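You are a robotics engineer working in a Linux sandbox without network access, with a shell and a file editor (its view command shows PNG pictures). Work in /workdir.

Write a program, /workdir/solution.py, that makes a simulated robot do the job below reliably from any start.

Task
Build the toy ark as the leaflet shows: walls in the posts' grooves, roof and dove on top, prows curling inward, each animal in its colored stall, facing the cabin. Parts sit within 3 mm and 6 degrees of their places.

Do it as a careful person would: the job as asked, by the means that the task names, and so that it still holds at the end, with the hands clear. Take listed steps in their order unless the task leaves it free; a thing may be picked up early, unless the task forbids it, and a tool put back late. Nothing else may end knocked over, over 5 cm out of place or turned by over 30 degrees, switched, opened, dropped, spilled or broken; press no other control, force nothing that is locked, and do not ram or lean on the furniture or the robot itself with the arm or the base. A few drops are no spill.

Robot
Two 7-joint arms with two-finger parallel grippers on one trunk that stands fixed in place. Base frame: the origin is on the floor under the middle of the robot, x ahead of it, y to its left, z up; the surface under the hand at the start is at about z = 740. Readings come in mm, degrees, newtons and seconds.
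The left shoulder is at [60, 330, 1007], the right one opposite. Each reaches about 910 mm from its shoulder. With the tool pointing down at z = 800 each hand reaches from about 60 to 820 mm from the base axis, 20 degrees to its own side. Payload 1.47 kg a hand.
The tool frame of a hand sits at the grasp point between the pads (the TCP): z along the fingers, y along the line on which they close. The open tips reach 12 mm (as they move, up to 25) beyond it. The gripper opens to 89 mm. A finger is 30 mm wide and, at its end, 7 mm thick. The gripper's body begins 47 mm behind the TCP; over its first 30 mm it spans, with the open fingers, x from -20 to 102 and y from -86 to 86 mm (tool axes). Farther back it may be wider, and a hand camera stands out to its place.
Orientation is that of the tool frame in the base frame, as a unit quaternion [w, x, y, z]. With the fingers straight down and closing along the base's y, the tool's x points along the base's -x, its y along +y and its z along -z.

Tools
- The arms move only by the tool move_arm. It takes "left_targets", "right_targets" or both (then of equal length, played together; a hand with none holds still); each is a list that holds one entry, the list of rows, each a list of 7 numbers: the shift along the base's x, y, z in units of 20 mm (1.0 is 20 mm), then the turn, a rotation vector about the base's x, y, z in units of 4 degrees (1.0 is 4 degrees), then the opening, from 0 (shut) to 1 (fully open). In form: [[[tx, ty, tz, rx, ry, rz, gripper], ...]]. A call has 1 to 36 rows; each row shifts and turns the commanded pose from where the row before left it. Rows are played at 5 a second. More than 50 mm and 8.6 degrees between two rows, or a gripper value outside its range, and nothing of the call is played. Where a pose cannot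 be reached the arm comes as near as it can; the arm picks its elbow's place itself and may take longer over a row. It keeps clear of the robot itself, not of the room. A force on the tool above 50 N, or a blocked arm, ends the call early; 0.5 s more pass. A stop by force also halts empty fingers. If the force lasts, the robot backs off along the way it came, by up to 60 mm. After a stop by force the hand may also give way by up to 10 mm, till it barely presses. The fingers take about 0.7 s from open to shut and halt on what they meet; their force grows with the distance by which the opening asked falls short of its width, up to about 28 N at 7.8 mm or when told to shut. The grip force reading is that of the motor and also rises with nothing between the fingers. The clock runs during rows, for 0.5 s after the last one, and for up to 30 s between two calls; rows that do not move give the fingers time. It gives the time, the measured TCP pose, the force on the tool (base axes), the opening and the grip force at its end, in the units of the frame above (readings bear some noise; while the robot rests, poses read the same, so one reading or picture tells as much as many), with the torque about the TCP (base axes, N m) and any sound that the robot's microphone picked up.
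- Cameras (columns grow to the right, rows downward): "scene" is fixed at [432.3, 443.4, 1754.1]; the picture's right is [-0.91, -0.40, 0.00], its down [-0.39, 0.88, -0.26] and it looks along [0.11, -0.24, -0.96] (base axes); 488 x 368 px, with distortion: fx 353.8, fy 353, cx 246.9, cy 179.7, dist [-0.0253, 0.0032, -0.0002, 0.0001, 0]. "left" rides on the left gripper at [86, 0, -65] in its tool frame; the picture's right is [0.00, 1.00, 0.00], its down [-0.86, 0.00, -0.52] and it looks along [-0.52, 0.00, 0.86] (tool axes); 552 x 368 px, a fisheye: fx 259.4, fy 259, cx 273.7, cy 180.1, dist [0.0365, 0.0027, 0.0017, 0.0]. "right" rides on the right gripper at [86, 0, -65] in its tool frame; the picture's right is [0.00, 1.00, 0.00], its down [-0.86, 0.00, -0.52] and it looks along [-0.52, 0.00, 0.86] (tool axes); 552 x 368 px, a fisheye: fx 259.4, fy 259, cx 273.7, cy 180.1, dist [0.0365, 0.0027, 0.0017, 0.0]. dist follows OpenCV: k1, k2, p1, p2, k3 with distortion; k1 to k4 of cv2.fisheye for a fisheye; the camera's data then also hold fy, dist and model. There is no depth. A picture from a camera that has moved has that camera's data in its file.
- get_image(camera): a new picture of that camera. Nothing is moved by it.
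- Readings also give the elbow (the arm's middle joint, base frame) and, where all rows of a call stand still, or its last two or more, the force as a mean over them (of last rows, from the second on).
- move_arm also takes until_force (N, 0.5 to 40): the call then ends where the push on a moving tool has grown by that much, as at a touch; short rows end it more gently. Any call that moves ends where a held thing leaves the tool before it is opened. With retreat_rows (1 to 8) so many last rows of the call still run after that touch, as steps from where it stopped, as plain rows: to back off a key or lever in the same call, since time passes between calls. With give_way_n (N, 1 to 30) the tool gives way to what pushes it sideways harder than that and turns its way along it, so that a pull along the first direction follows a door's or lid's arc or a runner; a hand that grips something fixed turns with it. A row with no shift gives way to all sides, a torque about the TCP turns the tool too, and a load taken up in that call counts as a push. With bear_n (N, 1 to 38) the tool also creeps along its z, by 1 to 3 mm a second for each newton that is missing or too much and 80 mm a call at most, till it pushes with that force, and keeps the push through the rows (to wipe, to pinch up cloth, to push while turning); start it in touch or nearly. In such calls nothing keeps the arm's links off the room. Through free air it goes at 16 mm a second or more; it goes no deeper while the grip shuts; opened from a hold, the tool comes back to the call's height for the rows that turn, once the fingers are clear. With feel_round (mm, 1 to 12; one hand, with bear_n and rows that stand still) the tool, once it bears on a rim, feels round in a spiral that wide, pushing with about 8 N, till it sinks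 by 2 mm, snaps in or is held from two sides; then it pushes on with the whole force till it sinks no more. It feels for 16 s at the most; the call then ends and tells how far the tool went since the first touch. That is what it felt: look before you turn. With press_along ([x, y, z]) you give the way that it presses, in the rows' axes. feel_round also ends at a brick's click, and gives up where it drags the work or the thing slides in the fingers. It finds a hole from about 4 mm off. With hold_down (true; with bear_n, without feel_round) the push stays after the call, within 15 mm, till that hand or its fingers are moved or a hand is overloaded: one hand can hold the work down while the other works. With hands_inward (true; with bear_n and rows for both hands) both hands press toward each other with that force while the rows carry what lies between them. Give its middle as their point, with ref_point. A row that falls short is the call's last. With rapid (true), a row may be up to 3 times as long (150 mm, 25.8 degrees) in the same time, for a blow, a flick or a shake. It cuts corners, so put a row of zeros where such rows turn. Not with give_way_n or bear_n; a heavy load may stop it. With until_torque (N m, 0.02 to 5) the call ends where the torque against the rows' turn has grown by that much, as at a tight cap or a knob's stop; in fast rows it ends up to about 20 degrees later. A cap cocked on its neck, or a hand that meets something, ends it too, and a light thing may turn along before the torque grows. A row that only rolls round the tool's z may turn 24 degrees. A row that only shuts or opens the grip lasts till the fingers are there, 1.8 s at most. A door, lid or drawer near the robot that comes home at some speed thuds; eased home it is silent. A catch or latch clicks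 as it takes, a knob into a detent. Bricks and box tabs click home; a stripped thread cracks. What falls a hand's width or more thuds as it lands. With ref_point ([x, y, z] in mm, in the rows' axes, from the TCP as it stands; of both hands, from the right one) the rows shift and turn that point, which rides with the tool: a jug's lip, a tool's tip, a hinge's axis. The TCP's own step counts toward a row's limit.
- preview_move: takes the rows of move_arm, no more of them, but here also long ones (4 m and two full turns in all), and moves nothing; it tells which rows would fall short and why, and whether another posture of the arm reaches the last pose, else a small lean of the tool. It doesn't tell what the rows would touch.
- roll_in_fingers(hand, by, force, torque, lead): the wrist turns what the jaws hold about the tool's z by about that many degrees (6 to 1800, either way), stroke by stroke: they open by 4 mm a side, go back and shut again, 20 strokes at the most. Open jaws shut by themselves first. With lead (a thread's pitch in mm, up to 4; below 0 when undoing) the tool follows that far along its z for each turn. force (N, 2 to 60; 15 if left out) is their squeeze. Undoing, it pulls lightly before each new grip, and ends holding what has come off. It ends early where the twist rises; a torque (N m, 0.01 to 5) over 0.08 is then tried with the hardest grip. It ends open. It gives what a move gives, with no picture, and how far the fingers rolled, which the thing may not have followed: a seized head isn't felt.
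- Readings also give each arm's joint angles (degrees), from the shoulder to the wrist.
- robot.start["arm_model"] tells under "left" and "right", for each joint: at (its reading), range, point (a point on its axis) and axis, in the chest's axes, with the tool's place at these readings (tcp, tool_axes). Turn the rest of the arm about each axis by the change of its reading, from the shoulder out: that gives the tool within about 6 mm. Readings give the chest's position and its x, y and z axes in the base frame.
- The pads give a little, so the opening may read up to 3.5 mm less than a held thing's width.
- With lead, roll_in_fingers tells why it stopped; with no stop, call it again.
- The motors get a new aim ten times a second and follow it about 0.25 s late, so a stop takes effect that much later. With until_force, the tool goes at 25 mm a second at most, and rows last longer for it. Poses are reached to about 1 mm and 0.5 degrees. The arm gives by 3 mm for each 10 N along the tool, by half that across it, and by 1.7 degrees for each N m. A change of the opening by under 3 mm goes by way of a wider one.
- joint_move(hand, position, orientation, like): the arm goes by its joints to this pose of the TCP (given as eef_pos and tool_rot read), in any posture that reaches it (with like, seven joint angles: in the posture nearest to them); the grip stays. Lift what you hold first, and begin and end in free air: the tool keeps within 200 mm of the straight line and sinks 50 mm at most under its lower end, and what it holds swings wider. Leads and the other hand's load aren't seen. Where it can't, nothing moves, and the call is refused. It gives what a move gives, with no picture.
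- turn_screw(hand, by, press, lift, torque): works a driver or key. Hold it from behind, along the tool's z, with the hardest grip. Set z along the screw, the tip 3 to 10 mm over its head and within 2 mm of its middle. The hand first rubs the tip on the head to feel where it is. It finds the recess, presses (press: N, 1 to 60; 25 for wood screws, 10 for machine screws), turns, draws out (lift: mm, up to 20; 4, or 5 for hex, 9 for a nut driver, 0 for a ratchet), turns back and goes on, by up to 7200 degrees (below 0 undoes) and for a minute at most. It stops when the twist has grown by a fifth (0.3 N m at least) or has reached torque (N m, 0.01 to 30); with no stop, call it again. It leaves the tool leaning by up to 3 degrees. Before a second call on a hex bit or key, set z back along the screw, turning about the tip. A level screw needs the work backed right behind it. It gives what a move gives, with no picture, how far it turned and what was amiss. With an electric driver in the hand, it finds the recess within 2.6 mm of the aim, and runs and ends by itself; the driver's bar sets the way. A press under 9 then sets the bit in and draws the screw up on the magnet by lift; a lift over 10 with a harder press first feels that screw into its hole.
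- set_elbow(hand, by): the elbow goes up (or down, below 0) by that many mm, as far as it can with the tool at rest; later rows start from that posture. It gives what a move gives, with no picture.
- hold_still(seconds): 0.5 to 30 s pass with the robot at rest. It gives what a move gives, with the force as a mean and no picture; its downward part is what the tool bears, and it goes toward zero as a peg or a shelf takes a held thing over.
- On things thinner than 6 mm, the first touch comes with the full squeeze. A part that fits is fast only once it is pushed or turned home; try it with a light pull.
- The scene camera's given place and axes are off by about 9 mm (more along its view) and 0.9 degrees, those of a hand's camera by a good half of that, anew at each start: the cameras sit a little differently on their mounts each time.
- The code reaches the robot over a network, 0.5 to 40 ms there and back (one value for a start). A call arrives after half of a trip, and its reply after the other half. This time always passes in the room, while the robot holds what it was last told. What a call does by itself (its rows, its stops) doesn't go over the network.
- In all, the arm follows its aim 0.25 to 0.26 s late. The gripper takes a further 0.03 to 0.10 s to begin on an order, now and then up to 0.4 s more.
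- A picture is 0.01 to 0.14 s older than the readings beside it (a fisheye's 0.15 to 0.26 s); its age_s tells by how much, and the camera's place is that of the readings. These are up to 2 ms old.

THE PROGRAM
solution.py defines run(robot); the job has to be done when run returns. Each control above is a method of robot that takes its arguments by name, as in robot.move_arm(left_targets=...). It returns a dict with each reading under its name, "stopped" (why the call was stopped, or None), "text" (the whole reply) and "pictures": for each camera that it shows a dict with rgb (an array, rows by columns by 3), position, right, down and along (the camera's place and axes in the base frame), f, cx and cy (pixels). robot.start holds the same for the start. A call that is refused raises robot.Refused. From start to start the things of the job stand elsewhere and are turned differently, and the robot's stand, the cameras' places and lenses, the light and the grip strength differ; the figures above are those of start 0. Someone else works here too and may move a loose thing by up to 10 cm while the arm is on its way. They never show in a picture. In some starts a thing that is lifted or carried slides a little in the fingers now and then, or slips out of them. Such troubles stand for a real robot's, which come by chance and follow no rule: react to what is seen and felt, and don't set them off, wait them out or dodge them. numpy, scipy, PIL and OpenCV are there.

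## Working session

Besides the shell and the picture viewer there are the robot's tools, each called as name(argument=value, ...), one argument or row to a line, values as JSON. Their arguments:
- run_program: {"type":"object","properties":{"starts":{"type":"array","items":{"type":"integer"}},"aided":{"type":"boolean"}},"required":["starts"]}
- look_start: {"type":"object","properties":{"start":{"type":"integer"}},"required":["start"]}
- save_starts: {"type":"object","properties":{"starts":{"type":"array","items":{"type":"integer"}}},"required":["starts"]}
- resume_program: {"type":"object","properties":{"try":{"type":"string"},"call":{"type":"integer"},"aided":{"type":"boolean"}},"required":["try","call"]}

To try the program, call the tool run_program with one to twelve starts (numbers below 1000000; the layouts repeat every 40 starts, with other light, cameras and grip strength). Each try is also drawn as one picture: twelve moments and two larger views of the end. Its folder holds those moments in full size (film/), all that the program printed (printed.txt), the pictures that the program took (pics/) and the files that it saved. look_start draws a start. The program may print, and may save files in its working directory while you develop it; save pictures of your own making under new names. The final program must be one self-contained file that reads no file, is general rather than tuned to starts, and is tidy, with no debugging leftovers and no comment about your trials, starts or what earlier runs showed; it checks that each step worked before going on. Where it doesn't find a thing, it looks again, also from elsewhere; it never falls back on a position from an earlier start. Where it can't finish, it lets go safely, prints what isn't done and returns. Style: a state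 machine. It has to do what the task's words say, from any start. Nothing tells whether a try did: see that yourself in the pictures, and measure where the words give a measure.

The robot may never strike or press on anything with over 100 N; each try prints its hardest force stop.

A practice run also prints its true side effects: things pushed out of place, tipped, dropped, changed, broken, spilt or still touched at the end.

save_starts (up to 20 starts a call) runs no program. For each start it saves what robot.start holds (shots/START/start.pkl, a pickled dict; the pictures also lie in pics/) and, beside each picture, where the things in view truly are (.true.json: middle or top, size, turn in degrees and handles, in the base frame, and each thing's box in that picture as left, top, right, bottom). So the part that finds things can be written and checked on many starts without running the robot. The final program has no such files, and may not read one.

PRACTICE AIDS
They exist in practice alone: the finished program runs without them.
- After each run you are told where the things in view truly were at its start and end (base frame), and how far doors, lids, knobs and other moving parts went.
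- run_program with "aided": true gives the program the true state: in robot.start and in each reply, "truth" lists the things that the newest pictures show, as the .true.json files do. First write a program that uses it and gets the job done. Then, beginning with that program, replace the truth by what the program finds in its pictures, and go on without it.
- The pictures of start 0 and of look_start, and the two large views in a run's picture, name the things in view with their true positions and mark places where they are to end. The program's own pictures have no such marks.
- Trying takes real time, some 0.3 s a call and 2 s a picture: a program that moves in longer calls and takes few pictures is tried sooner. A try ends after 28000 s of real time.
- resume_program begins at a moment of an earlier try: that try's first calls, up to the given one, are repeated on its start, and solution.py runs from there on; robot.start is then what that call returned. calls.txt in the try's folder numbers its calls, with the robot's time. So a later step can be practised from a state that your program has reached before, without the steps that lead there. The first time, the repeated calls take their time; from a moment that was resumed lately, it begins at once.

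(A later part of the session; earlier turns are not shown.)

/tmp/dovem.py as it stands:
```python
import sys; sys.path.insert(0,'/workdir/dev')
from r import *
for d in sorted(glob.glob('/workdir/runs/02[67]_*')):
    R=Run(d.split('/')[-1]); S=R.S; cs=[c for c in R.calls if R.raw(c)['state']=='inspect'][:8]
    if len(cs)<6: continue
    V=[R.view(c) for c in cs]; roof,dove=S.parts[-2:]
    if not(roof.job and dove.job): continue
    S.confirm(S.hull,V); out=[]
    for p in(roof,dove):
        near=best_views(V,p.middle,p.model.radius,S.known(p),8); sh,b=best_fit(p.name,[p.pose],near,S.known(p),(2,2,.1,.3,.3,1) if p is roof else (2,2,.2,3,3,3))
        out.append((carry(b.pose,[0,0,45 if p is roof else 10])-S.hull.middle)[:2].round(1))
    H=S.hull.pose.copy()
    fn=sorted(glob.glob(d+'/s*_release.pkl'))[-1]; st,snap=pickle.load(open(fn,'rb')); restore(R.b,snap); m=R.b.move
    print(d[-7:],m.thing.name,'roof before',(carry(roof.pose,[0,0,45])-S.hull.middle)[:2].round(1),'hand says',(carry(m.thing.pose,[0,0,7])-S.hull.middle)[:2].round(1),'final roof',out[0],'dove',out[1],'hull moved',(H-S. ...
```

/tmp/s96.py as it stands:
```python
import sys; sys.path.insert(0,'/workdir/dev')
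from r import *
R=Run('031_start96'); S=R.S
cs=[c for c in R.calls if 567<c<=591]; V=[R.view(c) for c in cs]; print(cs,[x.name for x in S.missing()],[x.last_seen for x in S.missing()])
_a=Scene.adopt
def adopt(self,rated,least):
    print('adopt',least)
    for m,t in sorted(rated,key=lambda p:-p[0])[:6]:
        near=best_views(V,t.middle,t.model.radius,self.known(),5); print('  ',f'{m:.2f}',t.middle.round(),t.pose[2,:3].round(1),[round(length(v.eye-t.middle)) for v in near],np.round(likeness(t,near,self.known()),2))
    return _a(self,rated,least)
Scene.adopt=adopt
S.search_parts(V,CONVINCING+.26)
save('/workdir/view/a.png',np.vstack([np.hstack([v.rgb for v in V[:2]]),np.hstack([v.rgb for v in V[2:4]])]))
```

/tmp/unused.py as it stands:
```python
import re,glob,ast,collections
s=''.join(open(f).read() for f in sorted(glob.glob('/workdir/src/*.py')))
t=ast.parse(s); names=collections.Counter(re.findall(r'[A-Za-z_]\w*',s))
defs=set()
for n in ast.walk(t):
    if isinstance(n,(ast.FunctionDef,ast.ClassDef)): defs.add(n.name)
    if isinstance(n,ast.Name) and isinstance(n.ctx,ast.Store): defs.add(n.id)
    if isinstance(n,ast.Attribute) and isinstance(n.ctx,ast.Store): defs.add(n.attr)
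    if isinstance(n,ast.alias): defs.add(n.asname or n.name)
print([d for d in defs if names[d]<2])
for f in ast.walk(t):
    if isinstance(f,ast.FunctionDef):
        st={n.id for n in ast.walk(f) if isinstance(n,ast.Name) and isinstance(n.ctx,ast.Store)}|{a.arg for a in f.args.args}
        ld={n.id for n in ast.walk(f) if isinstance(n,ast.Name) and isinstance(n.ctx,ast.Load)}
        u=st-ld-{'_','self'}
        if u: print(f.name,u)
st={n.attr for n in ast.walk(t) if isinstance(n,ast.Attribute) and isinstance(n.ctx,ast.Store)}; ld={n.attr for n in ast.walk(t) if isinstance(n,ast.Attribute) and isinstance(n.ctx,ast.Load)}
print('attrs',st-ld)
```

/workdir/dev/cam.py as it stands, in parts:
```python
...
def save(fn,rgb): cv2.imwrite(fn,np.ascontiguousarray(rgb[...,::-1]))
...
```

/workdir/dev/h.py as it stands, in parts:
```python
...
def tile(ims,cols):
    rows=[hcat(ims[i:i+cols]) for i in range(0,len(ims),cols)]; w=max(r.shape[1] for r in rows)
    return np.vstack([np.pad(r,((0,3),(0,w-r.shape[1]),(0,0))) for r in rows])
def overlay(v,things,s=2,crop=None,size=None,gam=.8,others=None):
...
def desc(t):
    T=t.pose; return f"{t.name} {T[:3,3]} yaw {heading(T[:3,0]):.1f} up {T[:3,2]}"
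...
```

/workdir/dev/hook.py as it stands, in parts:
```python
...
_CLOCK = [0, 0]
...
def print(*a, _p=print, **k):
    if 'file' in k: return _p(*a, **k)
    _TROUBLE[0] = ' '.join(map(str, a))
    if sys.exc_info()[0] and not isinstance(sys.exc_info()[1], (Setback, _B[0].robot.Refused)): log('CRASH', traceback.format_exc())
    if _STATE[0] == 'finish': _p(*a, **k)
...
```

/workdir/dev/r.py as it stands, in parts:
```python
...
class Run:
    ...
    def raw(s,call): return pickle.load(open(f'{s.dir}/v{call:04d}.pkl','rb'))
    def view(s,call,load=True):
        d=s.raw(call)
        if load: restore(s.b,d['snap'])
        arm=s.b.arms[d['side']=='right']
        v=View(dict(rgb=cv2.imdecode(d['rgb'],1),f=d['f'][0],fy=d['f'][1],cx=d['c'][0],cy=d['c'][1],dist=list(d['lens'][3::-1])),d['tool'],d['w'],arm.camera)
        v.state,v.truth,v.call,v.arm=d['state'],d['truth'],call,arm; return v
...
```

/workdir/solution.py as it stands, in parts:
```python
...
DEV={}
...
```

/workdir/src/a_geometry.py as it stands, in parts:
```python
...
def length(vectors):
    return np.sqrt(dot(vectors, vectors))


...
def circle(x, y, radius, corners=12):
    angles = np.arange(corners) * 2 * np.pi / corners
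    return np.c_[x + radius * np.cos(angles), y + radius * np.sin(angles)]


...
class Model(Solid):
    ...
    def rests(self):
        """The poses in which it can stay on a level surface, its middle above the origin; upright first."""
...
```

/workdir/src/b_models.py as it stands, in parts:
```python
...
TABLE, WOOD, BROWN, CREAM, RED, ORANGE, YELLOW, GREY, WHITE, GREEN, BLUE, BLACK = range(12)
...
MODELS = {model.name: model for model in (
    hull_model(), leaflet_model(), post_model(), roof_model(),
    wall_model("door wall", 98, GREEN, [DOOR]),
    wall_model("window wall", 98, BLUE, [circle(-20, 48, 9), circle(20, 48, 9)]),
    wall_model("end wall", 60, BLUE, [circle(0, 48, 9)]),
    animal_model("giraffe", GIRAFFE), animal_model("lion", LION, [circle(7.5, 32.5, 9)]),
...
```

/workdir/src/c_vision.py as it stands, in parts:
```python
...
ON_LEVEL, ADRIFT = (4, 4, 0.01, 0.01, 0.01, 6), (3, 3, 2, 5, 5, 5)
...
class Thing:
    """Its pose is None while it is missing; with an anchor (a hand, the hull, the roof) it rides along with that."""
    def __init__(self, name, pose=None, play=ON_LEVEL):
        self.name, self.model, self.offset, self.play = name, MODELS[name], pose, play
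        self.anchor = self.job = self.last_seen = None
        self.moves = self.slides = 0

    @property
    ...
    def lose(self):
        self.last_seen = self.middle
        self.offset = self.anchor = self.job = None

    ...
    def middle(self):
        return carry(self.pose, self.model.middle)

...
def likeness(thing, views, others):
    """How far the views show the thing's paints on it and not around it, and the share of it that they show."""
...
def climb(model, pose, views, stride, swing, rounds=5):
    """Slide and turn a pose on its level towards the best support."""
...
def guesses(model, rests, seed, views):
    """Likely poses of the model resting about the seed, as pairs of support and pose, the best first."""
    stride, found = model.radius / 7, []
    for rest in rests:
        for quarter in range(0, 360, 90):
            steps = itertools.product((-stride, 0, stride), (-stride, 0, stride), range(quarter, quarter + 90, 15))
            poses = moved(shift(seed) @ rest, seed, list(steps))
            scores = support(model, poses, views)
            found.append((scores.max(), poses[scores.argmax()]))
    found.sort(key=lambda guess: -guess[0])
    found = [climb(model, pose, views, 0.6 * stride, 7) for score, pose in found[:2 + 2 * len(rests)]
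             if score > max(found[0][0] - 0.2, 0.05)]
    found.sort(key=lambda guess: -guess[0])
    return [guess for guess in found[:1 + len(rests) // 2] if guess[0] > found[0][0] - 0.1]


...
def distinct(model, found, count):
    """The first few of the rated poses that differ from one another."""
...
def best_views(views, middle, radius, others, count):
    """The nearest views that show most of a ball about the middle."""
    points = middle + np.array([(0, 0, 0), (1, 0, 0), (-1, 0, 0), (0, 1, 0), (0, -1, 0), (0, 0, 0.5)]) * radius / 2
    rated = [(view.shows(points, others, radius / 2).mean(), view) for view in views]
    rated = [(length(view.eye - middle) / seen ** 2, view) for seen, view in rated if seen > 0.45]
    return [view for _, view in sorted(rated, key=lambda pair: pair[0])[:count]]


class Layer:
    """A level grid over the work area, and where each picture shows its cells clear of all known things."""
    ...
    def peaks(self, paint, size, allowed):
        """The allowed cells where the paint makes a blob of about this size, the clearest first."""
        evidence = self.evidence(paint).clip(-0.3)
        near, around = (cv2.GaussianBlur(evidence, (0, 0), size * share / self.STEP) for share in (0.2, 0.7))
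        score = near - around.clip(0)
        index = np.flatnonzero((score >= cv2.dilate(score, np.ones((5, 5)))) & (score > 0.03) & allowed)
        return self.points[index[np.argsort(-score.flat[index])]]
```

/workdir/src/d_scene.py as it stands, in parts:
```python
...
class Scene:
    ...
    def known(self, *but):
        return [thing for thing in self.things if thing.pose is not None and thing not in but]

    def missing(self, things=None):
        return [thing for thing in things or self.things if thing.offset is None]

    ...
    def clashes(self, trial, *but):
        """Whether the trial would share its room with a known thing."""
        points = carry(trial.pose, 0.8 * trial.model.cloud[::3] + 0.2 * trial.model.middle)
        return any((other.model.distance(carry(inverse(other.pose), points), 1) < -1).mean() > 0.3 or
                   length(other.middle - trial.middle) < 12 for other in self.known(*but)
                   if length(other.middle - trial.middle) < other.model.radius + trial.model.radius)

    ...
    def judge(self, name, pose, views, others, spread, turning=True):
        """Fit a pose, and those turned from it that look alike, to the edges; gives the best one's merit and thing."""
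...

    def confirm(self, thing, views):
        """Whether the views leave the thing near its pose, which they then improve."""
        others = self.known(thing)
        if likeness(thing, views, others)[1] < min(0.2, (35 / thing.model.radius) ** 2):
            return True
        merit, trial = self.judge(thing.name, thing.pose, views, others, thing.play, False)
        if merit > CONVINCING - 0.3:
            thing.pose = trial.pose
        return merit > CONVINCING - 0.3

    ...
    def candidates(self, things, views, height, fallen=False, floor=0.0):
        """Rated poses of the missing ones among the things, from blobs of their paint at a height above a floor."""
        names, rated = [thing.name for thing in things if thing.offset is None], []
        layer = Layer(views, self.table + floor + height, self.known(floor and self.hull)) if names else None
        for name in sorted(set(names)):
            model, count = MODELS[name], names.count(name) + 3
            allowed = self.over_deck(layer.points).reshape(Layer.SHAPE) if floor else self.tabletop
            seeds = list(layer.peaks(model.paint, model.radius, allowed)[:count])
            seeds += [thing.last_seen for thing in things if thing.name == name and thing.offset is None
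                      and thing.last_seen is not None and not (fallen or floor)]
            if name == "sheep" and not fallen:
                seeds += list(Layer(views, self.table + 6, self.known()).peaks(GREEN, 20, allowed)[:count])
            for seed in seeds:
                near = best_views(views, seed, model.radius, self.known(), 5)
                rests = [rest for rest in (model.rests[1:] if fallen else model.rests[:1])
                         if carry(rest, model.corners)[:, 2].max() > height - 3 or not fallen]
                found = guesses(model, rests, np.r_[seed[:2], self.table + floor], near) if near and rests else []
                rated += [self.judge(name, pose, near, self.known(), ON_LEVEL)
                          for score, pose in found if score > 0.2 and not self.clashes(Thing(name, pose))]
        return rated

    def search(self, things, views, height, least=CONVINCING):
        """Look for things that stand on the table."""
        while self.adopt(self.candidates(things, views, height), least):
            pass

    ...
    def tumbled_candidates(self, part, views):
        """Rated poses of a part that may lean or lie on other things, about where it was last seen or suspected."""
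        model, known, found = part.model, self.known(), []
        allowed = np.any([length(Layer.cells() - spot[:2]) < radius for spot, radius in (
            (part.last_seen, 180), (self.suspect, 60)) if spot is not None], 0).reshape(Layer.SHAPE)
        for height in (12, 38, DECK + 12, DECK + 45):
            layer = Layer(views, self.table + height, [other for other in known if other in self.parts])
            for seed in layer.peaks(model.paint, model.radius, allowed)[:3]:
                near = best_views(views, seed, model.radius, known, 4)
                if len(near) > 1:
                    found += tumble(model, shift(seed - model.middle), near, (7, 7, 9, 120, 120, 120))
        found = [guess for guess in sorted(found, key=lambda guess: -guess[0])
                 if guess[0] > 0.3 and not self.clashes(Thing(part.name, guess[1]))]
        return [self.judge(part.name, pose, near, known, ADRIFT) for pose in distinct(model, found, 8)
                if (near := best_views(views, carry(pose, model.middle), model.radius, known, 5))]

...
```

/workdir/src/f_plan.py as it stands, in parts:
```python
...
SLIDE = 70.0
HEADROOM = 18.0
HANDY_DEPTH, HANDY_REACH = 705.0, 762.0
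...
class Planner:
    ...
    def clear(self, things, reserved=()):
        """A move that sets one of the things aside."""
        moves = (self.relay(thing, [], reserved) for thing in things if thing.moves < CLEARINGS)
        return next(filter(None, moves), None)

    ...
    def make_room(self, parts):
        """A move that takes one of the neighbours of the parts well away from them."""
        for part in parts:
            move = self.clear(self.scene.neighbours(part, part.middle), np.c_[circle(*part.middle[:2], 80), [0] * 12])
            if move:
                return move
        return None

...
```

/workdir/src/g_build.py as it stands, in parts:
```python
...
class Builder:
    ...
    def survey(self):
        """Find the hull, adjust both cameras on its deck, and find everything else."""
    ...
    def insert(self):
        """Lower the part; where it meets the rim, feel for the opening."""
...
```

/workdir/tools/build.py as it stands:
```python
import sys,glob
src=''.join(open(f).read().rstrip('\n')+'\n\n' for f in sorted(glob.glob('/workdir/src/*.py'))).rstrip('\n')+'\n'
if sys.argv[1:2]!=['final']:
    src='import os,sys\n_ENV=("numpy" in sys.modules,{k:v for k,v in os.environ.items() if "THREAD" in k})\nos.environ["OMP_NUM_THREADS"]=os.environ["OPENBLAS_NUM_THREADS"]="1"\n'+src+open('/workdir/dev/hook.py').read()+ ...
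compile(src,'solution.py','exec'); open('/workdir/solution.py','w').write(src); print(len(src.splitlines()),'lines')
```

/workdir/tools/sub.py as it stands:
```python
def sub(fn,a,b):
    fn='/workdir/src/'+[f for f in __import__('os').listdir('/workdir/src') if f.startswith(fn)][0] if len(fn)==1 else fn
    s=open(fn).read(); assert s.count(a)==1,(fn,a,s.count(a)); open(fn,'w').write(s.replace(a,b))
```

```bash
cd /workdir; for d in runs/02[0-3567]_* runs/031_*; do [ -f $d/log.txt ] || continue; grep -q INJECT $d/log.txt && continue; s=$(grep -E "=====|measured|slippage" $d/log.txt | python -c "
import sys,re
o=[]
for l in sys.stdin:
    if '=====' in l: name=re.search(r'(left|right) ([a-z ]+) ',l).group(2); rough='ROUGH' in l
    elif 'measured' in l and not rough:
        v=[float(x) for x in re.search(r'measured \[([^\]]*)',l).group(1).split()]
        if max(abs(v[0]),abs(v[2]))>2: o.append(f'{name}({v[0]:.0f},{v[2]:.0f},{v[4]:.0f}d)')
print(' '.join(o))"); [ -n "$s" ] && echo "$(basename $d) $s"; done; grep -h -B3 "SETBACK.*left the tool" runs/02[0-9]_*/log.txt | grep -o -E "SETBACK in [a-z]*" | sort | uniq -c
```

```text
026_start60 elephant(-2,-2,3d) elephant(1,-4,-2d) prow(-24,4,28d) prow(-4,-1,3d)
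027_start71 elephant(-3,0,1d)
027_start73 elephant(0,-3,-1d) sheep(-3,-1,10d) dove(-3,-11,-0d)
027_start77 dove(-0,-2,1d) dove(0,-2,4d)
031_start93 end wall(0,-24,-1d) dove(0,-8,-0d)
      3 SETBACK in measure
      2 SETBACK in pick
     14 SETBACK in transportTraceback (most recent call last):
  File "<string>", line 7, in <module>
    v=[float(x) for x in re.search(r'measured \[([^\]]*)',l).group(1).split()]
                         ^^^^^^^^^^^^^^^^^^^^^^^^^^^^^^^^^^^^^^^^^
AttributeError: 'NoneType' object has no attribute 'group'
Traceback (most recent call last):
  File "<string>", line 7, in <module>
    v=[float(x) for x in re.search(r'measured \[([^\]]*)',l).group(1).split()]
                         ^^^^^^^^^^^^^^^^^^^^^^^^^^^^^^^^^^^^^^^^^
AttributeError: 'NoneType' object has no attribute 'group'
Traceback (most recent call last):
  File "<string>", line 7, in <module>
    v=[float(x) for x in re.search(r'measured \[([^\]]*)',l).group(1).split()]
                         ^^^^^^^^^^^^^^^^^^^^^^^^^^^^^^^^^^^^^^^^^
AttributeError: 'NoneType' object has no attribute 'group'
Traceback (most recent call last):
  File "<string>", line 7, in <module>
    v=[float(x) for x in re.search(r'measured \[([^\]]*)',l).group(1).split()]
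                         ^^^^^^^^^^^^^^^^^^^^^^^^^^^^^^^^^^^^^^^^^
AttributeError: 'NoneType' object has no attribute 'group'
Traceback (most recent call last):
  File "<string>", line 7, in <module>
    v=[float(x) for x in re.search(r'measured \[([^\]]*)',l).group(1).split()]
                         ^^^^^^^^^^^^^^^^^^^^^^^^^^^^^^^^^^^^^^^^^
AttributeError: 'NoneType' object has no attribute 'group'
Traceback (most recent call last):
  File "<string>", line 7, in <module>
    v=[float(x) for x in re.search(r'measured \[([^\]]*)',l).group(1).split()]
                         ^^^^^^^^^^^^^^^^^^^^^^^^^^^^^^^^^^^^^^^^^
AttributeError: 'NoneType' object has no attribute 'group'
Traceback (most recent call last):
  File "<string>", line 7, in <module>
    v=[float(x) for x in re.search(r'measured \[([^\]]*)',l).group(1).split()]
                         ^^^^^^^^^^^^^^^^^^^^^^^^^^^^^^^^^^^^^^^^^
AttributeError: 'NoneType' object has no attribute 'group'
Traceback (most recent call last):
  File "<string>", line 7, in <module>
    v=[float(x) for x in re.search(r'measured \[([^\]]*)',l).group(1).split()]
                         ^^^^^^^^^^^^^^^^^^^^^^^^^^^^^^^^^^^^^^^^^
AttributeError: 'NoneType' object has no attribute 'group'
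Traceback (most recent call last):
  File "<string>", line 7, in <module>
    v=[float(x) for x in re.search(r'measured \[([^\]]*)',l).group(1).split()]
                         ^^^^^^^^^^^^^^^^^^^^^^^^^^^^^^^^^^^^^^^^^
AttributeError: 'NoneType' object has no attribute 'group'
Traceback (most recent call last):
  File "<string>", line 7, in <module>
    v=[float(x) for x in re.search(r'measured \[([^\]]*)',l).group(1).split()]
                         ^^^^^^^^^^^^^^^^^^^^^^^^^^^^^^^^^^^^^^^^^
AttributeError: 'NoneType' object has no attribute 'group'
Traceback (most recent call last):
  File "<string>", line 7, in <module>
    v=[float(x) for x in re.search(r'measured \[([^\]]*)',l).group(1).split()]
                         ^^^^^^^^^^^^^^^^^^^^^^^^^^^^^^^^^^^^^^^^^
AttributeError: 'NoneType' object has no attribute 'group'
Traceback (most recent call last):
  File "<string>", line 7, in <module>
    v=[float(x) for x in re.search(r'measured \[([^\]]*)',l).group(1).split()]
                         ^^^^^^^^^^^^^^^^^^^^^^^^^^^^^^^^^^^^^^^^^
AttributeError: 'NoneType' object has no attribute 'group'
```

```bash
cd /workdir; awk -F'[][ ]' '$2>=326 && $2<=386' runs/031_start93/log.txt | sed -E 's/ +/ /g' | cut -c1-170; echo; awk -F'[][ ]' '$2>=921 && $2<=1002' runs/031_start96/log.txt | sed -E 's/ +/ /g' | cut -c1-150 | awk 'NR<12 || !/glide/'; echo;  awk -F'[][ ]' '$2>=964 && $2<=980' runs/031_start96/log.txt | sed -E 's/ +/ /g' | cut -c1-150
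```

```text
[331 571] confirm approach end wall True 1.47 [ 0.1 -0.33 0. -0.19 0.06 -0.15] TRUE [-0.2 0.2 1. ] yaw 0 tilt 0
[335 578] picked w 6.0 of 6.1 dev [ 0.25 0. -1.73 0. 0.25 0. ]
[335 578] ROAD transport end wall 53 max 151 mean 120 cpu 0.4
[338 592] SKIM 13s err [-1. -0.7 -2.7 -0. 0.2 -0.3] J [ -8. 54. 59. 59. -44. 87. -141.] dJ [-29. 14. 59. -4. -44. 10. 19.]
[340 592] confirm align hull True 1.80 [ 0.36 -0.45 -0. -0. -0. 0.01] TRUE [0. 0. 0.4] yaw 0 tilt 0
[344 597] glide False [ 0.89 -0.45 -4.11 0. 0.09 -0.17] [-0.3 -0.1 -1.2]
[345 601] glide True [ -0.21 -1.34 -46.31 0.12 0.09 -0.17] [0.6 0.1 0.8]
[346 603] rub 0.6 [ 0.11 -1.54 -46.41 0.12 -0.02 -0.17] [-0.5 1.8 4.1]
[347 604] glide True [ -0.11 -1.46 -46.31 0. 0.09 -0.17] [0.5 0.8 0.3]
[348 607] rub 1.2 [ -0.07 -1.16 -46.41 0. -0.14 -0.17] [ 1.1 -0.6 4.6]
[349 608] glide True [ -0.09 -0.96 -46.41 0. -0.02 -0.17] [0.8 0.7 1.1]
[349 608] state withdraw
[350 609] state measure
[350 609] ROAD measure end wall 0 FALLBACK cpu 0.2
[369 634] measured [ 0.13 -0.2 -24.39 -0.14 -0.51 0.14] vs injected TRUE [ 0.4 -0.4 -0.8] yaw 0 tilt 0 mine tilt 1 cpu 0.8
[371 638] ROAD transport end wall 32 max 152 mean 125 cpu 0.3
[373 646] SKIM 8s err [-0.6 -0.2 -0.3 0. 0.2 -0.2] J [ 11. 44. 20. 55. -13. 84. -154.] dJ [-10. 2. 20. -1. -13. 1. 6.]
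[375 648] confirm align hull True 1.79 [-0.27 -0.27 -0. -0. -0. -0.09] TRUE [ 0.3 -0.2 0.4] yaw 0 tilt 0
[379 652] glide False [-0.51 0.63 -4.9 -0.02 0.16 0.3 ] [ 0.2 0.3 -0.7]
[380 657] glide True [ -0.11 0.54 -70.7 -0.02 0.16 0.3 ] [-0.4 -0.6 0.7]
[381 660] rub 0.6 [ 0.89 0.38 -70.9 -0.13 -0.19 0.19] [ 0.2 -0.5 3.5]
[382 661] glide True [ 0.96 0.48 -70.8 -0.13 -0.3 0.18] [-0.2 -0.8 -0.2]
[382 661] seated at [ 0.96 0.48 1.2 -0.13 -0.3 0.18] F [-0.2 -0.8 -0.2]
[386 666] confirm release end wall True 1.75 [ 0.13 0.1 0. -0.46 0.47 0.26] TRUE [-0.6 0.4 0.9] yaw 0 tilt 0
[386 666] ===== left end wall [675.5 408. 745.6] yaw -0.2 up [-0. -0. 1.] cost 0.8 lean 0 0 -> [674. 205. 794.] up [ 0. -0. 1.] tool [-0. -0. 58.]

[921 1789] confirm release end wall True 1.77 [ 0. -0.06 -0. 0.31 0.39 0.15] TRUE [0.1 0.4 1.1] yaw 1 tilt 0
[921 1789] ===== left end wall [659.6 80.8 793.4] yaw -2.5 up [ 0.01 -0.01 1. ] cost 6.8 lean 1 0 -> [675. 408. 745.] STOP up [0. 0. 1.] tool [-0. -0.
[924 1803] confirm approach end wall True 1.88 [ 0.04 0. 0. -0.06 0.09 0.22] TRUE [0.1 0.4 1.1] yaw 0 tilt 0
[928 1811] picked w 6.1 of 6.1 dev [0.29 0. 0.59 0. 0.1 0. ]
[928 1811] ROAD transport end wall 0 FALLBACK cpu 0.8
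[937 1832] glide False [-1.08 0.04 -4.21 -0.23 -0.33 -0.38] [ 0.1 0. -0.3]
[938 1834] glide True [ 0.32 -0.16 -8.31 -0.23 -0.33 -0.38] [-0.7 0.2 0.3]
[939 1836] rub 0.6 [ 0.68 0.17 -8.51 -0. 0.01 -0.04] [-0.7 -0.7 4.9]
[940 1837] glide True [ 0.8 0.17 -8.51 -0. -0.1 -0.04] [ 0.5 -0.2 1.1]
[941 1840] rub 1.2 [ 0.98 0.27 -8.61 -0. 0.01 -0.04] [-0.9 0.2 4.8]
[942 1841] glide True [ 1. 0.37 -8.51 -0. -0.1 -0.04] [0.6 0.5 0.9]
[942 1841] state withdraw
[943 1842] state measure
[943 1842] ROAD measure end wall 0 FALLBACK cpu 0.3
[962 1869] measured [ 0.03 -0.11 -3.48 -0.06 -0.47 -0.05] vs injected TRUE [ 0.4 -0. -1.1] yaw 0 tilt 1 mine tilt 1 cpu 0.8
[964 1873] ROAD transport end wall 0 FALLBACK cpu 0.2
[975 1893] rub 0.6 [ 0.87 0.3 -5.6 0.17 -0.23 -0.32] [-0.8 -1.2 4.8]
[977 1896] rub 1.2 [ 0.37 0.03 -5.6 0.29 -0.23 -0.32] [-0.5 -0.2 3.7]
[978 1898] state withdraw
[979 1898] state measure
[979 1898] ROAD measure end wall 0 FALLBACK cpu 0.3
[998 1926] measured [ 0.21 -0.07 -13.38 -0.11 -0.09 -0.02] vs injected TRUE [-0.4 -0.2 -0.3] yaw 0 tilt 1 mine tilt 1 cpu 0.9
[1000 1930] ROAD transport end wall 0 FALLBACK cpu 0.2
[1002 1934] STOP joint_move stopped (left hand): the held thing left the tool; the commanded pose is now the measured one
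[1002 1934] TEXT joint_move stopped (left hand): the held thing left the tool; the commanded pose is now the measured one
[1002 1934] SETBACK in transport transport: the left arm was stopped (left hand): the held thing left the tool; the commanded pose is now the measured
[1002 1934] state recover

[964 1873] ROAD transport end wall 0 FALLBACK cpu 0.2
[973 1890] glide False [-0.49 0.23 -4.5 0.29 0.12 -0.2 ] [-0.1 0. 0.4]
[974 1890] glide True [-0.39 0.13 -5.2 0.29 0.12 -0.2 ] [ 1.1 -0.4 0.3]
[975 1893] rub 0.6 [ 0.87 0.3 -5.6 0.17 -0.23 -0.32] [-0.8 -1.2 4.8]
[976 1894] glide True [ 0.77 0.33 -5.5 0.29 -0.23 -0.2 ] [ 0.2 -0.6 0.5]
[977 1896] rub 1.2 [ 0.37 0.03 -5.6 0.29 -0.23 -0.32] [-0.5 -0.2 3.7]
[978 1898] glide True [ 0.25 0.13 -5.6 0.29 -0.11 -0.2 ] [0. 0.2 0.9]
[978 1898] state withdraw
[979 1898] state measure
[979 1898] ROAD measure end wall 0 FALLBACK cpu 0.3
```

```bash
cd /workdir; python - <<'E'
exec(open('tools/sub.py').read())
sub('d','''                rated += [self.judge(name, pose, near, self.known(), ON_LEVEL)
                          for score, pose in found if score > 0.2 and not self.clashes(Thing(name, pose))]
''','''                rated += [self.appraise(name, pose, near, ON_LEVEL)
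                          for score, pose in found if score > 0.2 and not self.clashes(Thing(name, pose))]
''')
sub('d','''        return [self.judge(part.name, pose, near, known, ADRIFT) for pose in distinct(model, found, 8)
''','''        return [self.appraise(part.name, pose, near, ADRIFT) for pose in distinct(model, found, 8)
''')
sub('d','''    def confirm(self, thing, views):
''','''    def appraise(self, name, pose, views, spread):
        """Judge a guess; one picture alone is easily misread, so it can do no more than raise a suspicion."""
        merit, trial = self.judge(name, pose, views, self.known(), spread)
        return merit * (1 if len(views) > 1 else 0.55), trial

    def confirm(self, thing, views):
''')
sub('f','HEADROOM = 18.0','HEADROOM = 24.0')
sub('f','''        for part in parts:
            move = self.clear(self.scene.neighbours(part, part.middle), np.c_[circle(*part.middle[:2], 80), [0] * 12])
''','''        for part in parts:
            neighbours = self.scene.neighbours(part, part.middle) if part.crowded else []
            part.crowded = bool(neighbours)
            move = self.clear(neighbours, np.c_[circle(*part.middle[:2], 80), [0] * 12])
''')
sub('c','''        self.moves = self.slides = 0
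''','''        self.moves, self.slides, self.crowded = 0, 0, True
''')
sub('c','''        self.last_seen = self.middle
''','''        self.last_seen, self.crowded = self.middle, True
''')
E
sed -i "s#02\[67\]_\*#031_*#" /tmp/dovem.py; python /tmp/dovem.py; cat /tmp/hm.py; cat dev/p.py; ls /tmp/surv_* | head -30; ls runs/030_start100 runs/030_start104
```

```text
start80 dove roof before [ 0.3 -0.4] hand says [ 0.4 -0.4] final roof [ 0.1 -0.3] dove [0.2 0.3] hull moved [-0.2 -0. ]
start83 dove roof before [ 0.6 -0.5] hand says [ 0.6 -0.4] final roof [-0.1 -0.6] dove [-0.6 -0.4] hull moved [0.2 0.6]
start84 dove roof before [-0.4 -0.5] hand says [-0.4 -0.5] final roof [-0.   0.1] dove [-0.6  0.5] hull moved [ 0.6 -0.2]
start93 dove roof before [ 0.5 -0.2] hand says [ 0.5 -0.2] final roof [0.5 1. ] dove [0.4 1.3] hull moved [-0.2 -0.5]
start97 dove roof before [0.2 0.4] hand says [0.2 0.4] final roof [0.7 0.3] dove [0.3 1.1] hull moved [ 0.1 -0.2]
import sys; sys.path.insert(0,'/workdir/dev')
from p import *
import p
_c=Scene.candidates
def cand(self,things,*a,**k):
    r=_c(self,things,*a,**k)
    if r and things[0].name in('hull','full rack','holder'): print(things[0].name,[round(float(m),2) for m,_ in sorted(r,key=lambda x:-x[0])][:3],end=' ')
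    return r
Scene.candidates=cand
_k=p.calibrate
def cal(*a): r=_k(*a); print('cal',round(r,2),end=' '); return r
p.calibrate=cal
_a=Scene.adopt
def adopt(self,rated,least):
    miss=self.missing(); r=_a(self,rated,least)
    for t in miss:
        if t.pose is not None and t in self.parts: M.append((round(float(max(m for m,x in rated if x.pose is t.pose)),2),t.name))
    return r
Scene.adopt=adopt
for st in sys.argv[1:]:
    M=[]; R=Pics(st); print(st,end=' '); R.survey(); print(sorted(M)[:3],[x.name for x in R.S.missing()],[mountvec(a.camera)[:3].round(0).tolist() for a in R.b.arms],flush=True)
# offline access to the pictures of a run of the final program
import os,sys,json
os.environ["OMP_NUM_THREADS"]=os.environ["OPENBLAS_NUM_THREADS"]="1"
exec(open('/workdir/dev/h.py').read())
class Pics:
    def __init__(s,name):
        s.dir=f'/workdir/runs/{name}'; s.files=dict(sorted((int(f.split('/')[-1].split('_')[0]),f) for f in glob.glob(s.dir+'/pics/*.png') if 'scene' not in f and not f.split('/')[-1].startswith('000')))
        s.b=Builder(FakeRobot(int(name.split('start')[1])%40)); s.S=s.b.scene; s.ids=list(s.files)
    def view(s,n,w=30):
        f=s.files[n]; j=json.load(open(f[:-3]+'json')); P=shift(j['position']); P[:3,:3]=Rotation.from_matrix(np.array([j['right'],j['down'],j['along']]).T).as_matrix()
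        j['rgb']=cv2.imread(f)[...,::-1]; arm=s.b.arms['right' in f.split('/')[-1]]
        v=View(j,P@inverse(NOMINAL_MOUNT),w,arm.camera); v.call=n; return v
    def views(s,lo,hi,w=30): return [s.view(n,w) for n in s.ids if lo<=n<=hi]
    def survey(s):
        fn='/tmp/surv_'+s.dir.split('/')[-1]+'.pkl'; S=s.S
        if not os.path.exists(fn):
            V=[s.view(n,89) for n in s.ids[:20]]; it=iter([V[12:16],V[16:]])
            s.b.sweep=lambda arms:V[:12]; s.b.tour=lambda arm,poses:next(it); s.b.survey()
            pickle.dump(([t.offset for t in S.things],S.table,S.tabletop,S.bare,[vars(a.camera) for a in s.b.arms]),open(fn,'wb'))
        offs,S.table,S.tabletop,S.bare,cams=pickle.load(open(fn,'rb'))
        for t,o in zip(S.things,offs): t.offset=o
        for a,c in zip(s.b.arms,cams): vars(a.camera).update(c)
        S.rack.model=MODELS['rack']
    def seat(s,*names):
        S=s.S
        for job in JOBS:
            if job.name in names:
                p=next(p for p in S.parts if p.name==job.name and not p.job); p.anchor=None; p.pose=S.seats(job)[0].pose; p.job=job; p.attach(S.hull)
/tmp/surv_030_start100.pkl
/tmp/surv_030_start101.pkl
/tmp/surv_030_start102.pkl
/tmp/surv_030_start103.pkl
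/tmp/surv_030_start104.pkl
/tmp/surv_030_start105.pkl
/tmp/surv_030_start106.pkl
/tmp/surv_030_start107.pkl
/tmp/surv_030_start108.pkl
/tmp/surv_030_start109.pkl
/tmp/surv_030_start110.pkl
/tmp/surv_030_start111.pkl
runs/030_start100:
calls.txt
film.png
printed.txt
solution.py

runs/030_start104:
calls.txt
film.png
printed.txt
solution.py
```

```bash
cd /workdir; cat > /tmp/hm2.py <<'E'
import sys; sys.path.insert(0,'/workdir/dev')
from r import *
_a=Scene.adopt
def adopt(self,rated,least):
    miss=self.missing(); r=_a(self,rated,least)
    for t in miss:
        if t.pose is not None and t in self.parts: M.append((round(float(max(m for m,x in rated if x.pose is t.pose)),2),t.name))
    return r
Scene.adopt=adopt
dirs=[d for p in sys.argv[3:] for d in sorted(glob.glob(f'/workdir/runs/{p}*'))]
for d in dirs[int(sys.argv[1])::int(sys.argv[2])]:
    M=[]; R=Run(d.split('/')[-1]); cs=[c for c in R.calls[:22] if R.raw(c)['state']=='survey']; V=[R.view(c,False) for c in cs]
    nf=sum(R.raw(c)['snap']['things'][0][0] is None for c in cs); it=iter([V[nf:],[]])
    R.b.sweep=lambda arms:V[:nf]; R.b.tour=lambda arm,poses:next(it); R.b.survey()
    print(d[14:],len(V),sorted(M)[:2],[x.name for x in R.S.missing()],flush=True)
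E
(python /tmp/hm2.py 0 2 02[67] 031 > /tmp/h0.txt 2>&1 &) ; timeout 570 python /tmp/hm2.py 1 2 02[67] 031 > /tmp/h1.txt 2>&1; cat /tmp/h0.txt /tmp/h1.txt; python /tmp/s96.py | tail -7
```

```text
026_start44 20 [(1.32, 'giraffe'), (1.35, 'elephant')] []
026_start52 20 [(1.32, 'sheep'), (1.33, 'dove')] []
026_start54 20 [(1.35, 'window wall'), (1.4, 'sheep')] []
026_start56 20 [(1.14, 'elephant'), (1.28, 'dove')] []
026_start59 20 [(1.25, 'elephant'), (1.29, 'elephant')] []
026_start61 20 [(1.27, 'dove'), (1.28, 'elephant')] []
027_start43 20 [(1.29, 'elephant'), (1.33, 'lion')] []
027_start51 20 [(1.16, 'post'), (1.32, 'elephant')] []
027_start67 20 [(1.28, 'lion'), (1.38, 'lion')] []
027_start69 20 [(1.33, 'elephant'), (1.33, 'lion')] []
027_start73 20 [(1.33, 'door wall'), (1.33, 'window wall')] []
027_start77 20 [(1.25, 'lion'), (1.27, 'elephant')] []
031_start80 20 [(1.29, 'elephant'), (1.3, 'lion')] []
031_start84 20 [(1.35, 'dove'), (1.35, 'giraffe')] []
031_start96 20 [(1.02, 'elephant'), (1.26, 'dove')] []
026_start50 20 [(1.35, 'elephant'), (1.38, 'elephant')] []
026_start53 20 [(1.25, 'elephant'), (1.33, 'lion')] []
026_start55 20 [(1.33, 'lion'), (1.35, 'door wall')] []
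026_start58 20 [(1.28, 'post'), (1.28, 'sheep')] []
026_start60 20 [(1.25, 'elephant'), (1.25, 'sheep')] []
026_start63 20 [(1.3, 'elephant'), (1.33, 'end wall')] []
027_start47 20 [(1.21, 'elephant'), (1.28, 'elephant')] []
027_start57 20 [(1.3, 'lion'), (1.33, 'sheep')] []
027_start68 20 [(1.01, 'post'), (1.24, 'lion')] []
027_start71 20 [(1.23, 'lion'), (1.3, 'lion')] []
027_start74 20 [(1.34, 'elephant'), (1.34, 'elephant')] []
027_start78 20 [(1.27, 'lion'), (1.38, 'elephant')] ['dove']
031_start83 20 [(1.3, 'lion'), (1.33, 'lion')] []
031_start93 20 [(1.26, 'lion'), (1.32, 'elephant')] []
031_start97 20 [(1.32, 'elephant'), (1.33, 'lion')] []
adopt 1.26
   1.27 [ 479. -154.  750.] [ 1.  0. -0.] [235, 247, 265, 272] [0.74 1.  ]
   1.25 [ 479. -154.  750.] [ 1. -0. -0.] [236, 247, 265, 272] [0.73 1.  ]
   1.25 [ 479. -154.  750.] [ 1.  0. -0.] [235, 247, 265, 272] [0.74 1.  ]
   1.22 [ 479. -154.  750.] [ 1.  0. -0.] [235, 247, 265, 272] [0.74 1.  ]
   1.14 [599.  43. 804.] [ 1.  0. -0.] [317, 352] [0.84 0.92]
   1.13 [604.  13. 804.] [ 1. -0. -0.] [295, 337] [0.77 1.  ]
```

```bash
cd /workdir; grep -E "post|elephant" runs/027_start68/log.txt | head -4; grep elephant runs/031_start96/log.txt | head -2; grep -m1 "survey cpu" runs/027_start78/log.txt; cat > /tmp/s96c.py <<'E'
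import sys; sys.path.insert(0,'/workdir/dev')
from r import *
R=Run('031_start96'); S=R.S
cs=[c for c in R.calls if 567<c<=591]; V=[R.view(c) for c in cs]
m=MODELS['prow']; L=Layer(V,S.table+8,S.known()); print(L.peaks(BROWN,m.radius,S.tabletop)[:10])
for mer,t in S.candidates(S.parts,V,8,True): print(round(mer,2),t.middle.round(),t.pose[2,:3])
for name,what in(('027_start68','post'),('031_start96','elephant')):
    R=Run(name); cs=[c for c in R.calls[:22] if R.raw(c)['state']=='survey']; V=[R.view(c,False) for c in cs]
    nf=sum(R.raw(c)['snap']['things'][0][0] is None for c in cs); it=iter([V[nf:],[]])
    R.b.sweep=lambda arms:V[:nf]; R.b.tour=lambda arm,poses:next(it); R.b.survey()
    for t in R.S.known():
        if t.name==what: print(desc(t),[round(length(v.eye-t.middle)) for v in best_views(V,t.middle,t.model.radius,R.S.known(t),5)])
E
python /tmp/s96c.py
```

```text
[78 116]     post [463.7 288.2 740. ] yaw 99.7 up [0. 0. 1.] 0.00
[78 116]     post [472.4 444.2 740. ] yaw -112.5 up [0. 0. 1.] 0.00
[78 116]     post [537.5 424.3 740. ] yaw 20.7 up [ 0. -0.  1.] 0.00
[78 116]     post [566.8 324.5 740. ] yaw -27.0 up [0. 0. 1.] 0.00
[78 116]     elephant [543.9  72.9 739.4] yaw -49.5 up [0. 0. 1.] 0.00
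[78 116]     elephant [814.7 -19.  739.4] yaw 77.3 up [-0. -0.  1.] 0.00
[78 117] survey cpu 44 missing ['dove']
[[ 465.   -155.    747.38]
 [ 495.   -155.    747.38]
 [ 485.   -195.    747.38]
 [ 640.   -400.    747.38]
 [ 665.   -410.    747.38]
 [ 690.   -320.    747.38]
 [ 835.   -435.    747.38]
 [ 545.   -195.    747.38]
 [ 725.   -185.    747.38]
 [ 605.   -320.    747.38]]
1.25 [ 479. -154.  750.] [ 1.    0.   -0.02]
1.22 [ 479. -154.  750.] [ 1.    0.   -0.02]
1.1 [ 477. -153.  750.] [ 1.    0.   -0.02]
1.27 [ 479. -154.  750.] [ 1.    0.   -0.02]
1.25 [ 479. -154.  750.] [ 1.   -0.   -0.02]
1.11 [ 478. -153.  748.] [0.99 0.   0.15]
post [463.66 288.23 739.96] yaw 99.7 up [0. 0. 1.] [264, 289, 318, 411, 506]
post [472.37 444.18 739.96] yaw -112.6 up [0. 0. 1.] [299, 258, 490, 539, 505]
post [537.44 424.34 739.96] yaw 20.9 up [ 0. -0.  1.] [283, 331, 241, 351, 439]
post [568.65 325.3  739.96] yaw -4.4 up [ 0. -0.  1.] [256, 290, 320, 326, 350]
elephant [543.86  72.9  739.38] yaw -49.5 up [0. 0. 1.] [229, 232, 270, 310, 348]
elephant [814.74 -18.96 739.38] yaw 77.3 up [-0. -0.  1.] [255, 280, 332, 347, 368]
```

```bash
cd /workdir; grep -A2 "===== left post \[56" runs/027_start68/log.txt | cut -c1-170| head -6; cat > /tmp/s96c.py <<'E'
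import sys; sys.path.insert(0,'/workdir/dev')
from r import *
R=Run('031_start96'); S=R.S
cs=[c for c in R.calls if 567<c<=591]; V=[R.view(c) for c in cs]
m=MODELS['prow']; print([t for v in V for t in v.truth if 'prow' in t['name']][:2])
T=[]
for rest in m.rests[1:]:
  for seed in([465,-155,S.table],[495,-155,S.table],[479,-153,S.table]):
    for sc,p in guesses(m,[rest],np.array(seed),V):
        mer,t=S.judge('prow',p,V,S.known(),ON_LEVEL); print(rest[2,:3],seed[0],round(sc,2),round(mer,2),t.middle.round(),likeness(t,V,S.known())); T.append((mer,t))
best=max(T,key=lambda x:x[0])[1]; edge=max([x for x in T if x[1].pose[2,0]>.9],key=lambda x:x[0])[1]
save('/workdir/view/a.png',tile([overlay(v,[t],crop=t,size=270) for t in(best,edge) for v in V],4))
E
python /tmp/s96c.py
```

```text
[103 183] ===== left post [566.8 324.5 740. ] yaw -27.0 up [0. 0. 1.] cost 1.6 lean 12 12 -> [639. -61. 780.]   up [-0.  0.  1.] tool [-0. -2. 76.]
[109 197]   confirm approach post True 1.72 [-0.28  1.25 -0.   -0.    0.    0.31] TRUE [-0.1 -0.8  0. ] yaw -0 tilt 0
[113 205]   picked w 19.9 of 20.0 dev [ 0.67  0.   -0.62  0.   -0.11 -0.  ]
[{'name': 'curled prow', 'centre': [479.0, -153.0, 747.0], 'size': [22.0, 14.0, 69.0], 'yaw': 79.0, 'tilt': 90, 'foot_top_z': [740.0, 754.0]}, {'name': 'curled prow', 'centre': [603.0, -199.0, 781.0], 'size': [22.0, 14.0, 69.0], 'yaw': -90.0, 'tilt': 0, 'foot_top_z': [746.0, 815.0]}]
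[0. 1. 0.] 465 0.76 1.45 [ 479. -153.  746.] (np.float64(0.6794515347172351), np.float64(0.987530513337603))
[0. 1. 0.] 495 0.65 1.47 [ 479. -153.  746.] (np.float64(0.6770814782234843), np.float64(0.9875300819269958))
[0. 1. 0.] 479 0.76 1.46 [ 479. -153.  746.] (np.float64(0.6815354064521453), np.float64(0.9875295934271634))
[ 0. -1.  0.] 465 0.72 0.87 [ 477. -154.  746.] (np.float64(0.5426783145642365), np.float64(0.9997776604201729))
[ 0. -1.  0.] 495 0.65 0.9 [ 479. -155.  746.] (np.float64(0.5117113215323852), np.float64(0.9916344028394004))
[ 0. -1.  0.] 479 0.72 0.87 [ 477. -154.  746.] (np.float64(0.44940532196866), np.float64(0.999329790811024))
[-0.99  0.    0.15] 465 0.78 1.11 [ 478. -153.  748.] (np.float64(0.6465471411112237), np.float64(1.0))
[-0.99  0.    0.15] 495 0.72 1.11 [ 478. -153.  748.] (np.float64(0.6604886735367645), np.float64(0.9999999999999998))
[-0.99  0.    0.15] 479 0.78 1.11 [ 478. -153.  748.] (np.float64(0.6535542389131299), np.float64(1.0))
[ 1.    0.   -0.02] 465 0.84 1.25 [ 479. -154.  750.] (np.float64(0.7395050396086775), np.float64(0.9977092909324979))
[ 1.    0.   -0.02] 495 0.78 1.27 [ 479. -154.  750.] (np.float64(0.7428974274806244), np.float64(0.9977248189606993))
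[ 1.    0.   -0.02] 479 0.85 1.25 [ 479. -154.  750.] (np.float64(0.7387394820188973), np.float64(0.9976994109671253))
```

View /workdir/view/a.png

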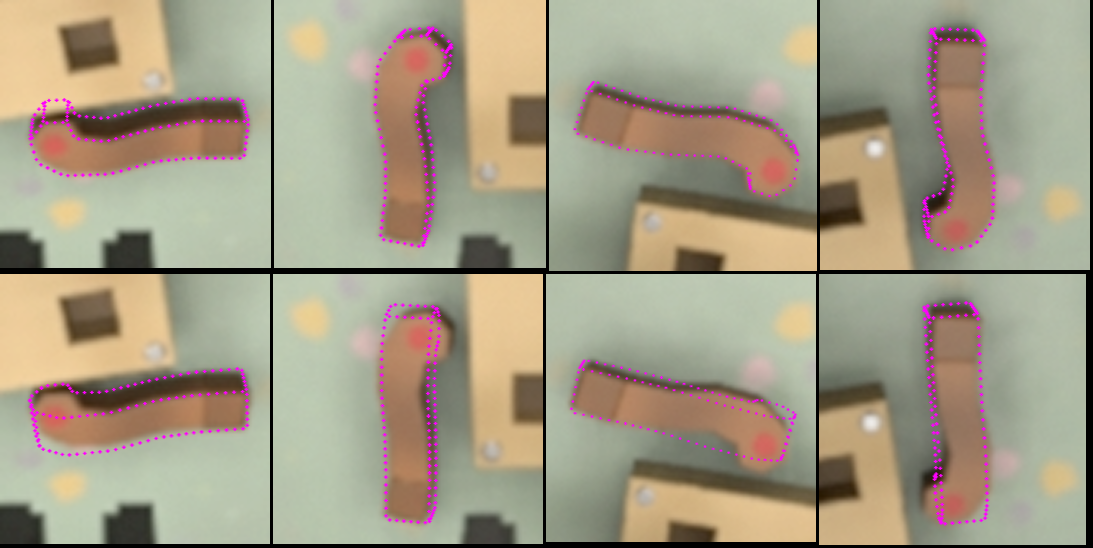

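```bash
cd /workdir; python - <<'E'
exec(open('tools/sub.py').read())
sub('c','''    """Likely poses of the model resting about the seed, as pairs of support and pose, the best first."""
''','''    """Likely poses of the model about the seed, with their support: the best few, and the best in each rest."""
''')
sub('c','''    found = [climb(model, pose, views, 0.6 * stride, 7) for score, pose in found[:2 + 2 * len(rests)]
             if score > max(found[0][0] - 0.2, 0.05)]
    found.sort(key=lambda guess: -guess[0])
    return [guess for guess in found[:1 + len(rests) // 2] if guess[0] > found[0][0] - 0.1]
''','''    found = [climb(model, pose, views, 0.6 * stride, 7) for score, pose in found[:1 + 3 * len(rests)]
             if score > max(found[0][0] - 0.2, 0.05)]
    found.sort(key=lambda guess: -guess[0])
    ups = [tuple(pose[2, :3].round(2)) for _, pose in found]
    return [guess for rank, guess in enumerate(found)
            if guess[0] > found[0][0] - 0.15 and (rank <= len(rests) // 2 or ups[rank] not in ups[:rank])]
''')
E
cp /tmp/sr0.txt /tmp/sr0_old.txt; cp /tmp/sr1.txt /tmp/sr1_old.txt; time python /tmp/s96.py | tail -7
(python /tmp/sreg.py 0 2 02[4-9] 031 > /tmp/sr0.txt 2>&1 &) ; timeout 540 python /tmp/sreg.py 1 2 02[4-9] 031 > /tmp/sr1.txt 2>&1; for i in 0 1; do diff <(cut -d' ' -f1-5 /tmp/sr${i}_old.txt | cut -d@ -f1) <(cut -d' ' -f1-5 /tmp/sr$i.txt| cut -d@ -f1) | grep '^[<>]'; done
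```

```text
adopt 1.26
   1.47 [ 479. -153.  746.] [-0.  1. -0.] [238, 250, 268, 275] [0.68 0.99]
   1.27 [ 479. -154.  750.] [ 1.  0. -0.] [235, 247, 265, 272] [0.74 1.  ]
   1.25 [ 479. -154.  750.] [ 1. -0. -0.] [236, 247, 265, 272] [0.73 1.  ]
   1.25 [ 479. -154.  750.] [ 1.  0. -0.] [235, 247, 265, 272] [0.74 1.  ]
   1.22 [ 479. -154.  750.] [ 1.  0. -0.] [235, 247, 265, 272] [0.74 1.  ]
   1.16 [606.  15. 802.] [-1.   0.   0.2] [298, 340] [0.79 1.  ]
< 024_start0 211 s1 ['post'] *1.68
> 024_start0 211 s1 ['post'] *1.73
< 029_start0 332 s1 ['sheep'] *1.50
< 029_start0 428 s1 ['sheep'] *1.54
< 029_start43 329 s1 ['giraffe'] *1.50
< 029_start43 360 s1 ['giraffe'] *1.57
< 029_start43 438 s1 ['post'] *1.63
< 031_start84 662 s1 ['lion'] *1.51
< 031_start84 721 s1 ['sheep'] *1.48
< 031_start96 571 s1 ['prow'] *1.46
< 031_start96 1005 s1 ['end wall']
< 031_start96 1112 s1 ['end wall']
< 031_start96 1138 s1 ['elephant'] *1.62
< 029_start5 150 s1 ['giraffe'] *1.56
< 029_start5 181 s1 ['giraffe'] *1.51
real	0m19.034s
user	0m14.511s
sys	0m0.351s
```

```bash
cd /workdir; grep -h start96 /tmp/sr*_old.txt | cut -c1-200; for r in runs/030_*; do echo "$(basename $r): $(sed -E 's/; the commanded.*//; s/the (left|right) arm was stopped//' $r/printed.txt | tr '\n' '|' | cut -c1-420)"; done; grep -l "wall.*ROUGH" runs/*/log.txt
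```

```text
031_start96 571 s1 ['prow'] *1.46@[599,102,802] n1 r392 d321 1.27@[479,-154,750] n4 r235 d46 1.14@[599,43,804] n2 r317 d266 
031_start96 1005 s1 ['end wall'] *1.57@[478,19,742] n2 r464 d339 1.07@[731,183,823] n2 r188 d149 0.94@[682,476,798] n3 r267 d168 
031_start96 1112 s1 ['end wall'] *1.51@[534,79,742] n4 r260 d19 
031_start96 1138 s1 ['elephant'] *1.62@[452,-40,747] n4 r246 d45 LOG []
030_start100: transport:  (left hand): the held thing left the tool|release: the giraffe is not seen where it was|pick:  in row 12 (left hand): the held thing left the tool|The ark is built.|
030_start101: transport:  (right hand): the held thing left the tool|measure:  in row 1 (right hand): the held thing left the tool|The ark is built.|
030_start102: The ark is built.|
030_start103: pick:  in row 13 (left hand): the held thing left the tool|transport:  (left hand): the held thing left the tool|The ark is built.|
030_start104: transport:  in row 4 (left hand): the held thing left the tool|transport:  (left hand): the held thing left the tool|transport:  (left hand): the held thing left the tool|Not done: 1 x sheep|
030_start105: The ark is built.|
030_start106: The ark is built.|
030_start107: The ark is built.|
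030_start108: transport:  in row 11 (left hand): the force on the tool changed by as much as was asked|transport:  in row 11 (left hand): the force on the tool changed by as much as was asked|transport:  in row 3 (left hand): the held thing left the tool|The ark is built.|
030_start109: The ark is built.|
030_start110: measure:  (left hand): the held thing left the tool|approach: the lion is not seen where it was|Not done: 1 x lion|
030_start111: The ark is built.|
runs/024_start8/log.txt
runs/031_start96/log.txt
```

```bash
cd /workdir; for f in $(grep -l "wall.*ROUGH" runs/*/log.txt); do echo "== $f"; grep -E "=====.*wall|SETBACK|FOUND.*wall|END" $f | sed -E 's/ +/ /g; s/\[ /[/g; s/ \]/]/g; s/up \[-?0\. -?0\. 1\.\]//g' | awk '/ROUGH/{p=1} p' | cut -c1-175 | head -12; done
```

```text
== runs/024_start8/log.txt
[481 770] ===== left end wall [775.4 223.2 761.3] yaw -49.2 up [-0.78 -0.61 -0.16] cost 32.7 lean 28 12 -> [512. 341. 743.] STOP ROUGH up [0. 1. 0.] tool [0. 22. 38.]
[521 850] ===== left end wall [514.1 339.2 742.5] yaw 30.1 up [0.5 -0.86 0.] cost 20.5 lean 54 36 -> [555. -95. 740.] STOP ROUGH  tool [0. 23. 44.]
[551 911] END ['end wall', 'end wall'] cpu 114 MB 204 setbacks 2
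== runs/031_start96/log.txt
[1096 2156] ===== left end wall [482.1 54.5 742.4] yaw -5.9 up [-0.1 -0.99 0.] cost 21.7 lean 36 54 -> [515. 295. 739.] STOP ROUGH  tool [0. 25. 31.]
[1109 2210] SETBACK in measure measure: the left arm was stopped in row 10 (left hand): the held thing left the tool; the commanded pose is now the measured one
[1132 2242] FOUND end wall [519.9 111.4 742.4] yaw 22.9 up [0.39 -0.92 0.] 1.51 False TRUE [0.3 0.3 0.6] yaw 0 tilt 90 mine tilt 90
[1132 2242] ===== left end wall [519.9 111.4 742.4] yaw 22.9 up [0.39 -0.92 0.] cost 28.3 lean 0 0 -> [459. 297. 742.] STOP ROUGH up [0. 1. 0.] tool [-0. 17. 36.]
[1158 2313] END ['end wall', 'elephant', 'elephant', 'lion', 'prow', 'prow', 'roof', 'dove'] cpu 481 MB 211 setbacks 3
```

```bash
cd /workdir; pkill -f sreg.py; cat > /tmp/cfg4.py <<'E'
DEV['until']=lambda b,n: _CLOCK[0]>1500
_W=('post','door wall','window wall','end wall')
DEV['starts']={1:dict(only=_W,drop=('end wall',),along=(.1,.8)),
 13:dict(only=_W,drop=('door wall','window wall'),along=(.1,.8)),
 20:dict(only=_W+('roof',),drop=('door wall','roof'),along=(0,.7)),
 16:dict(only=_W+('roof',),drop=('window wall','roof'),along=(.2,.9))}
E
python tools/build.py "$(cat /tmp/cfg4.py)"; python /tmp/unused.py; awk 'length>120' src/*.py
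```

```text
2281 lines
[]
attrs set()
```

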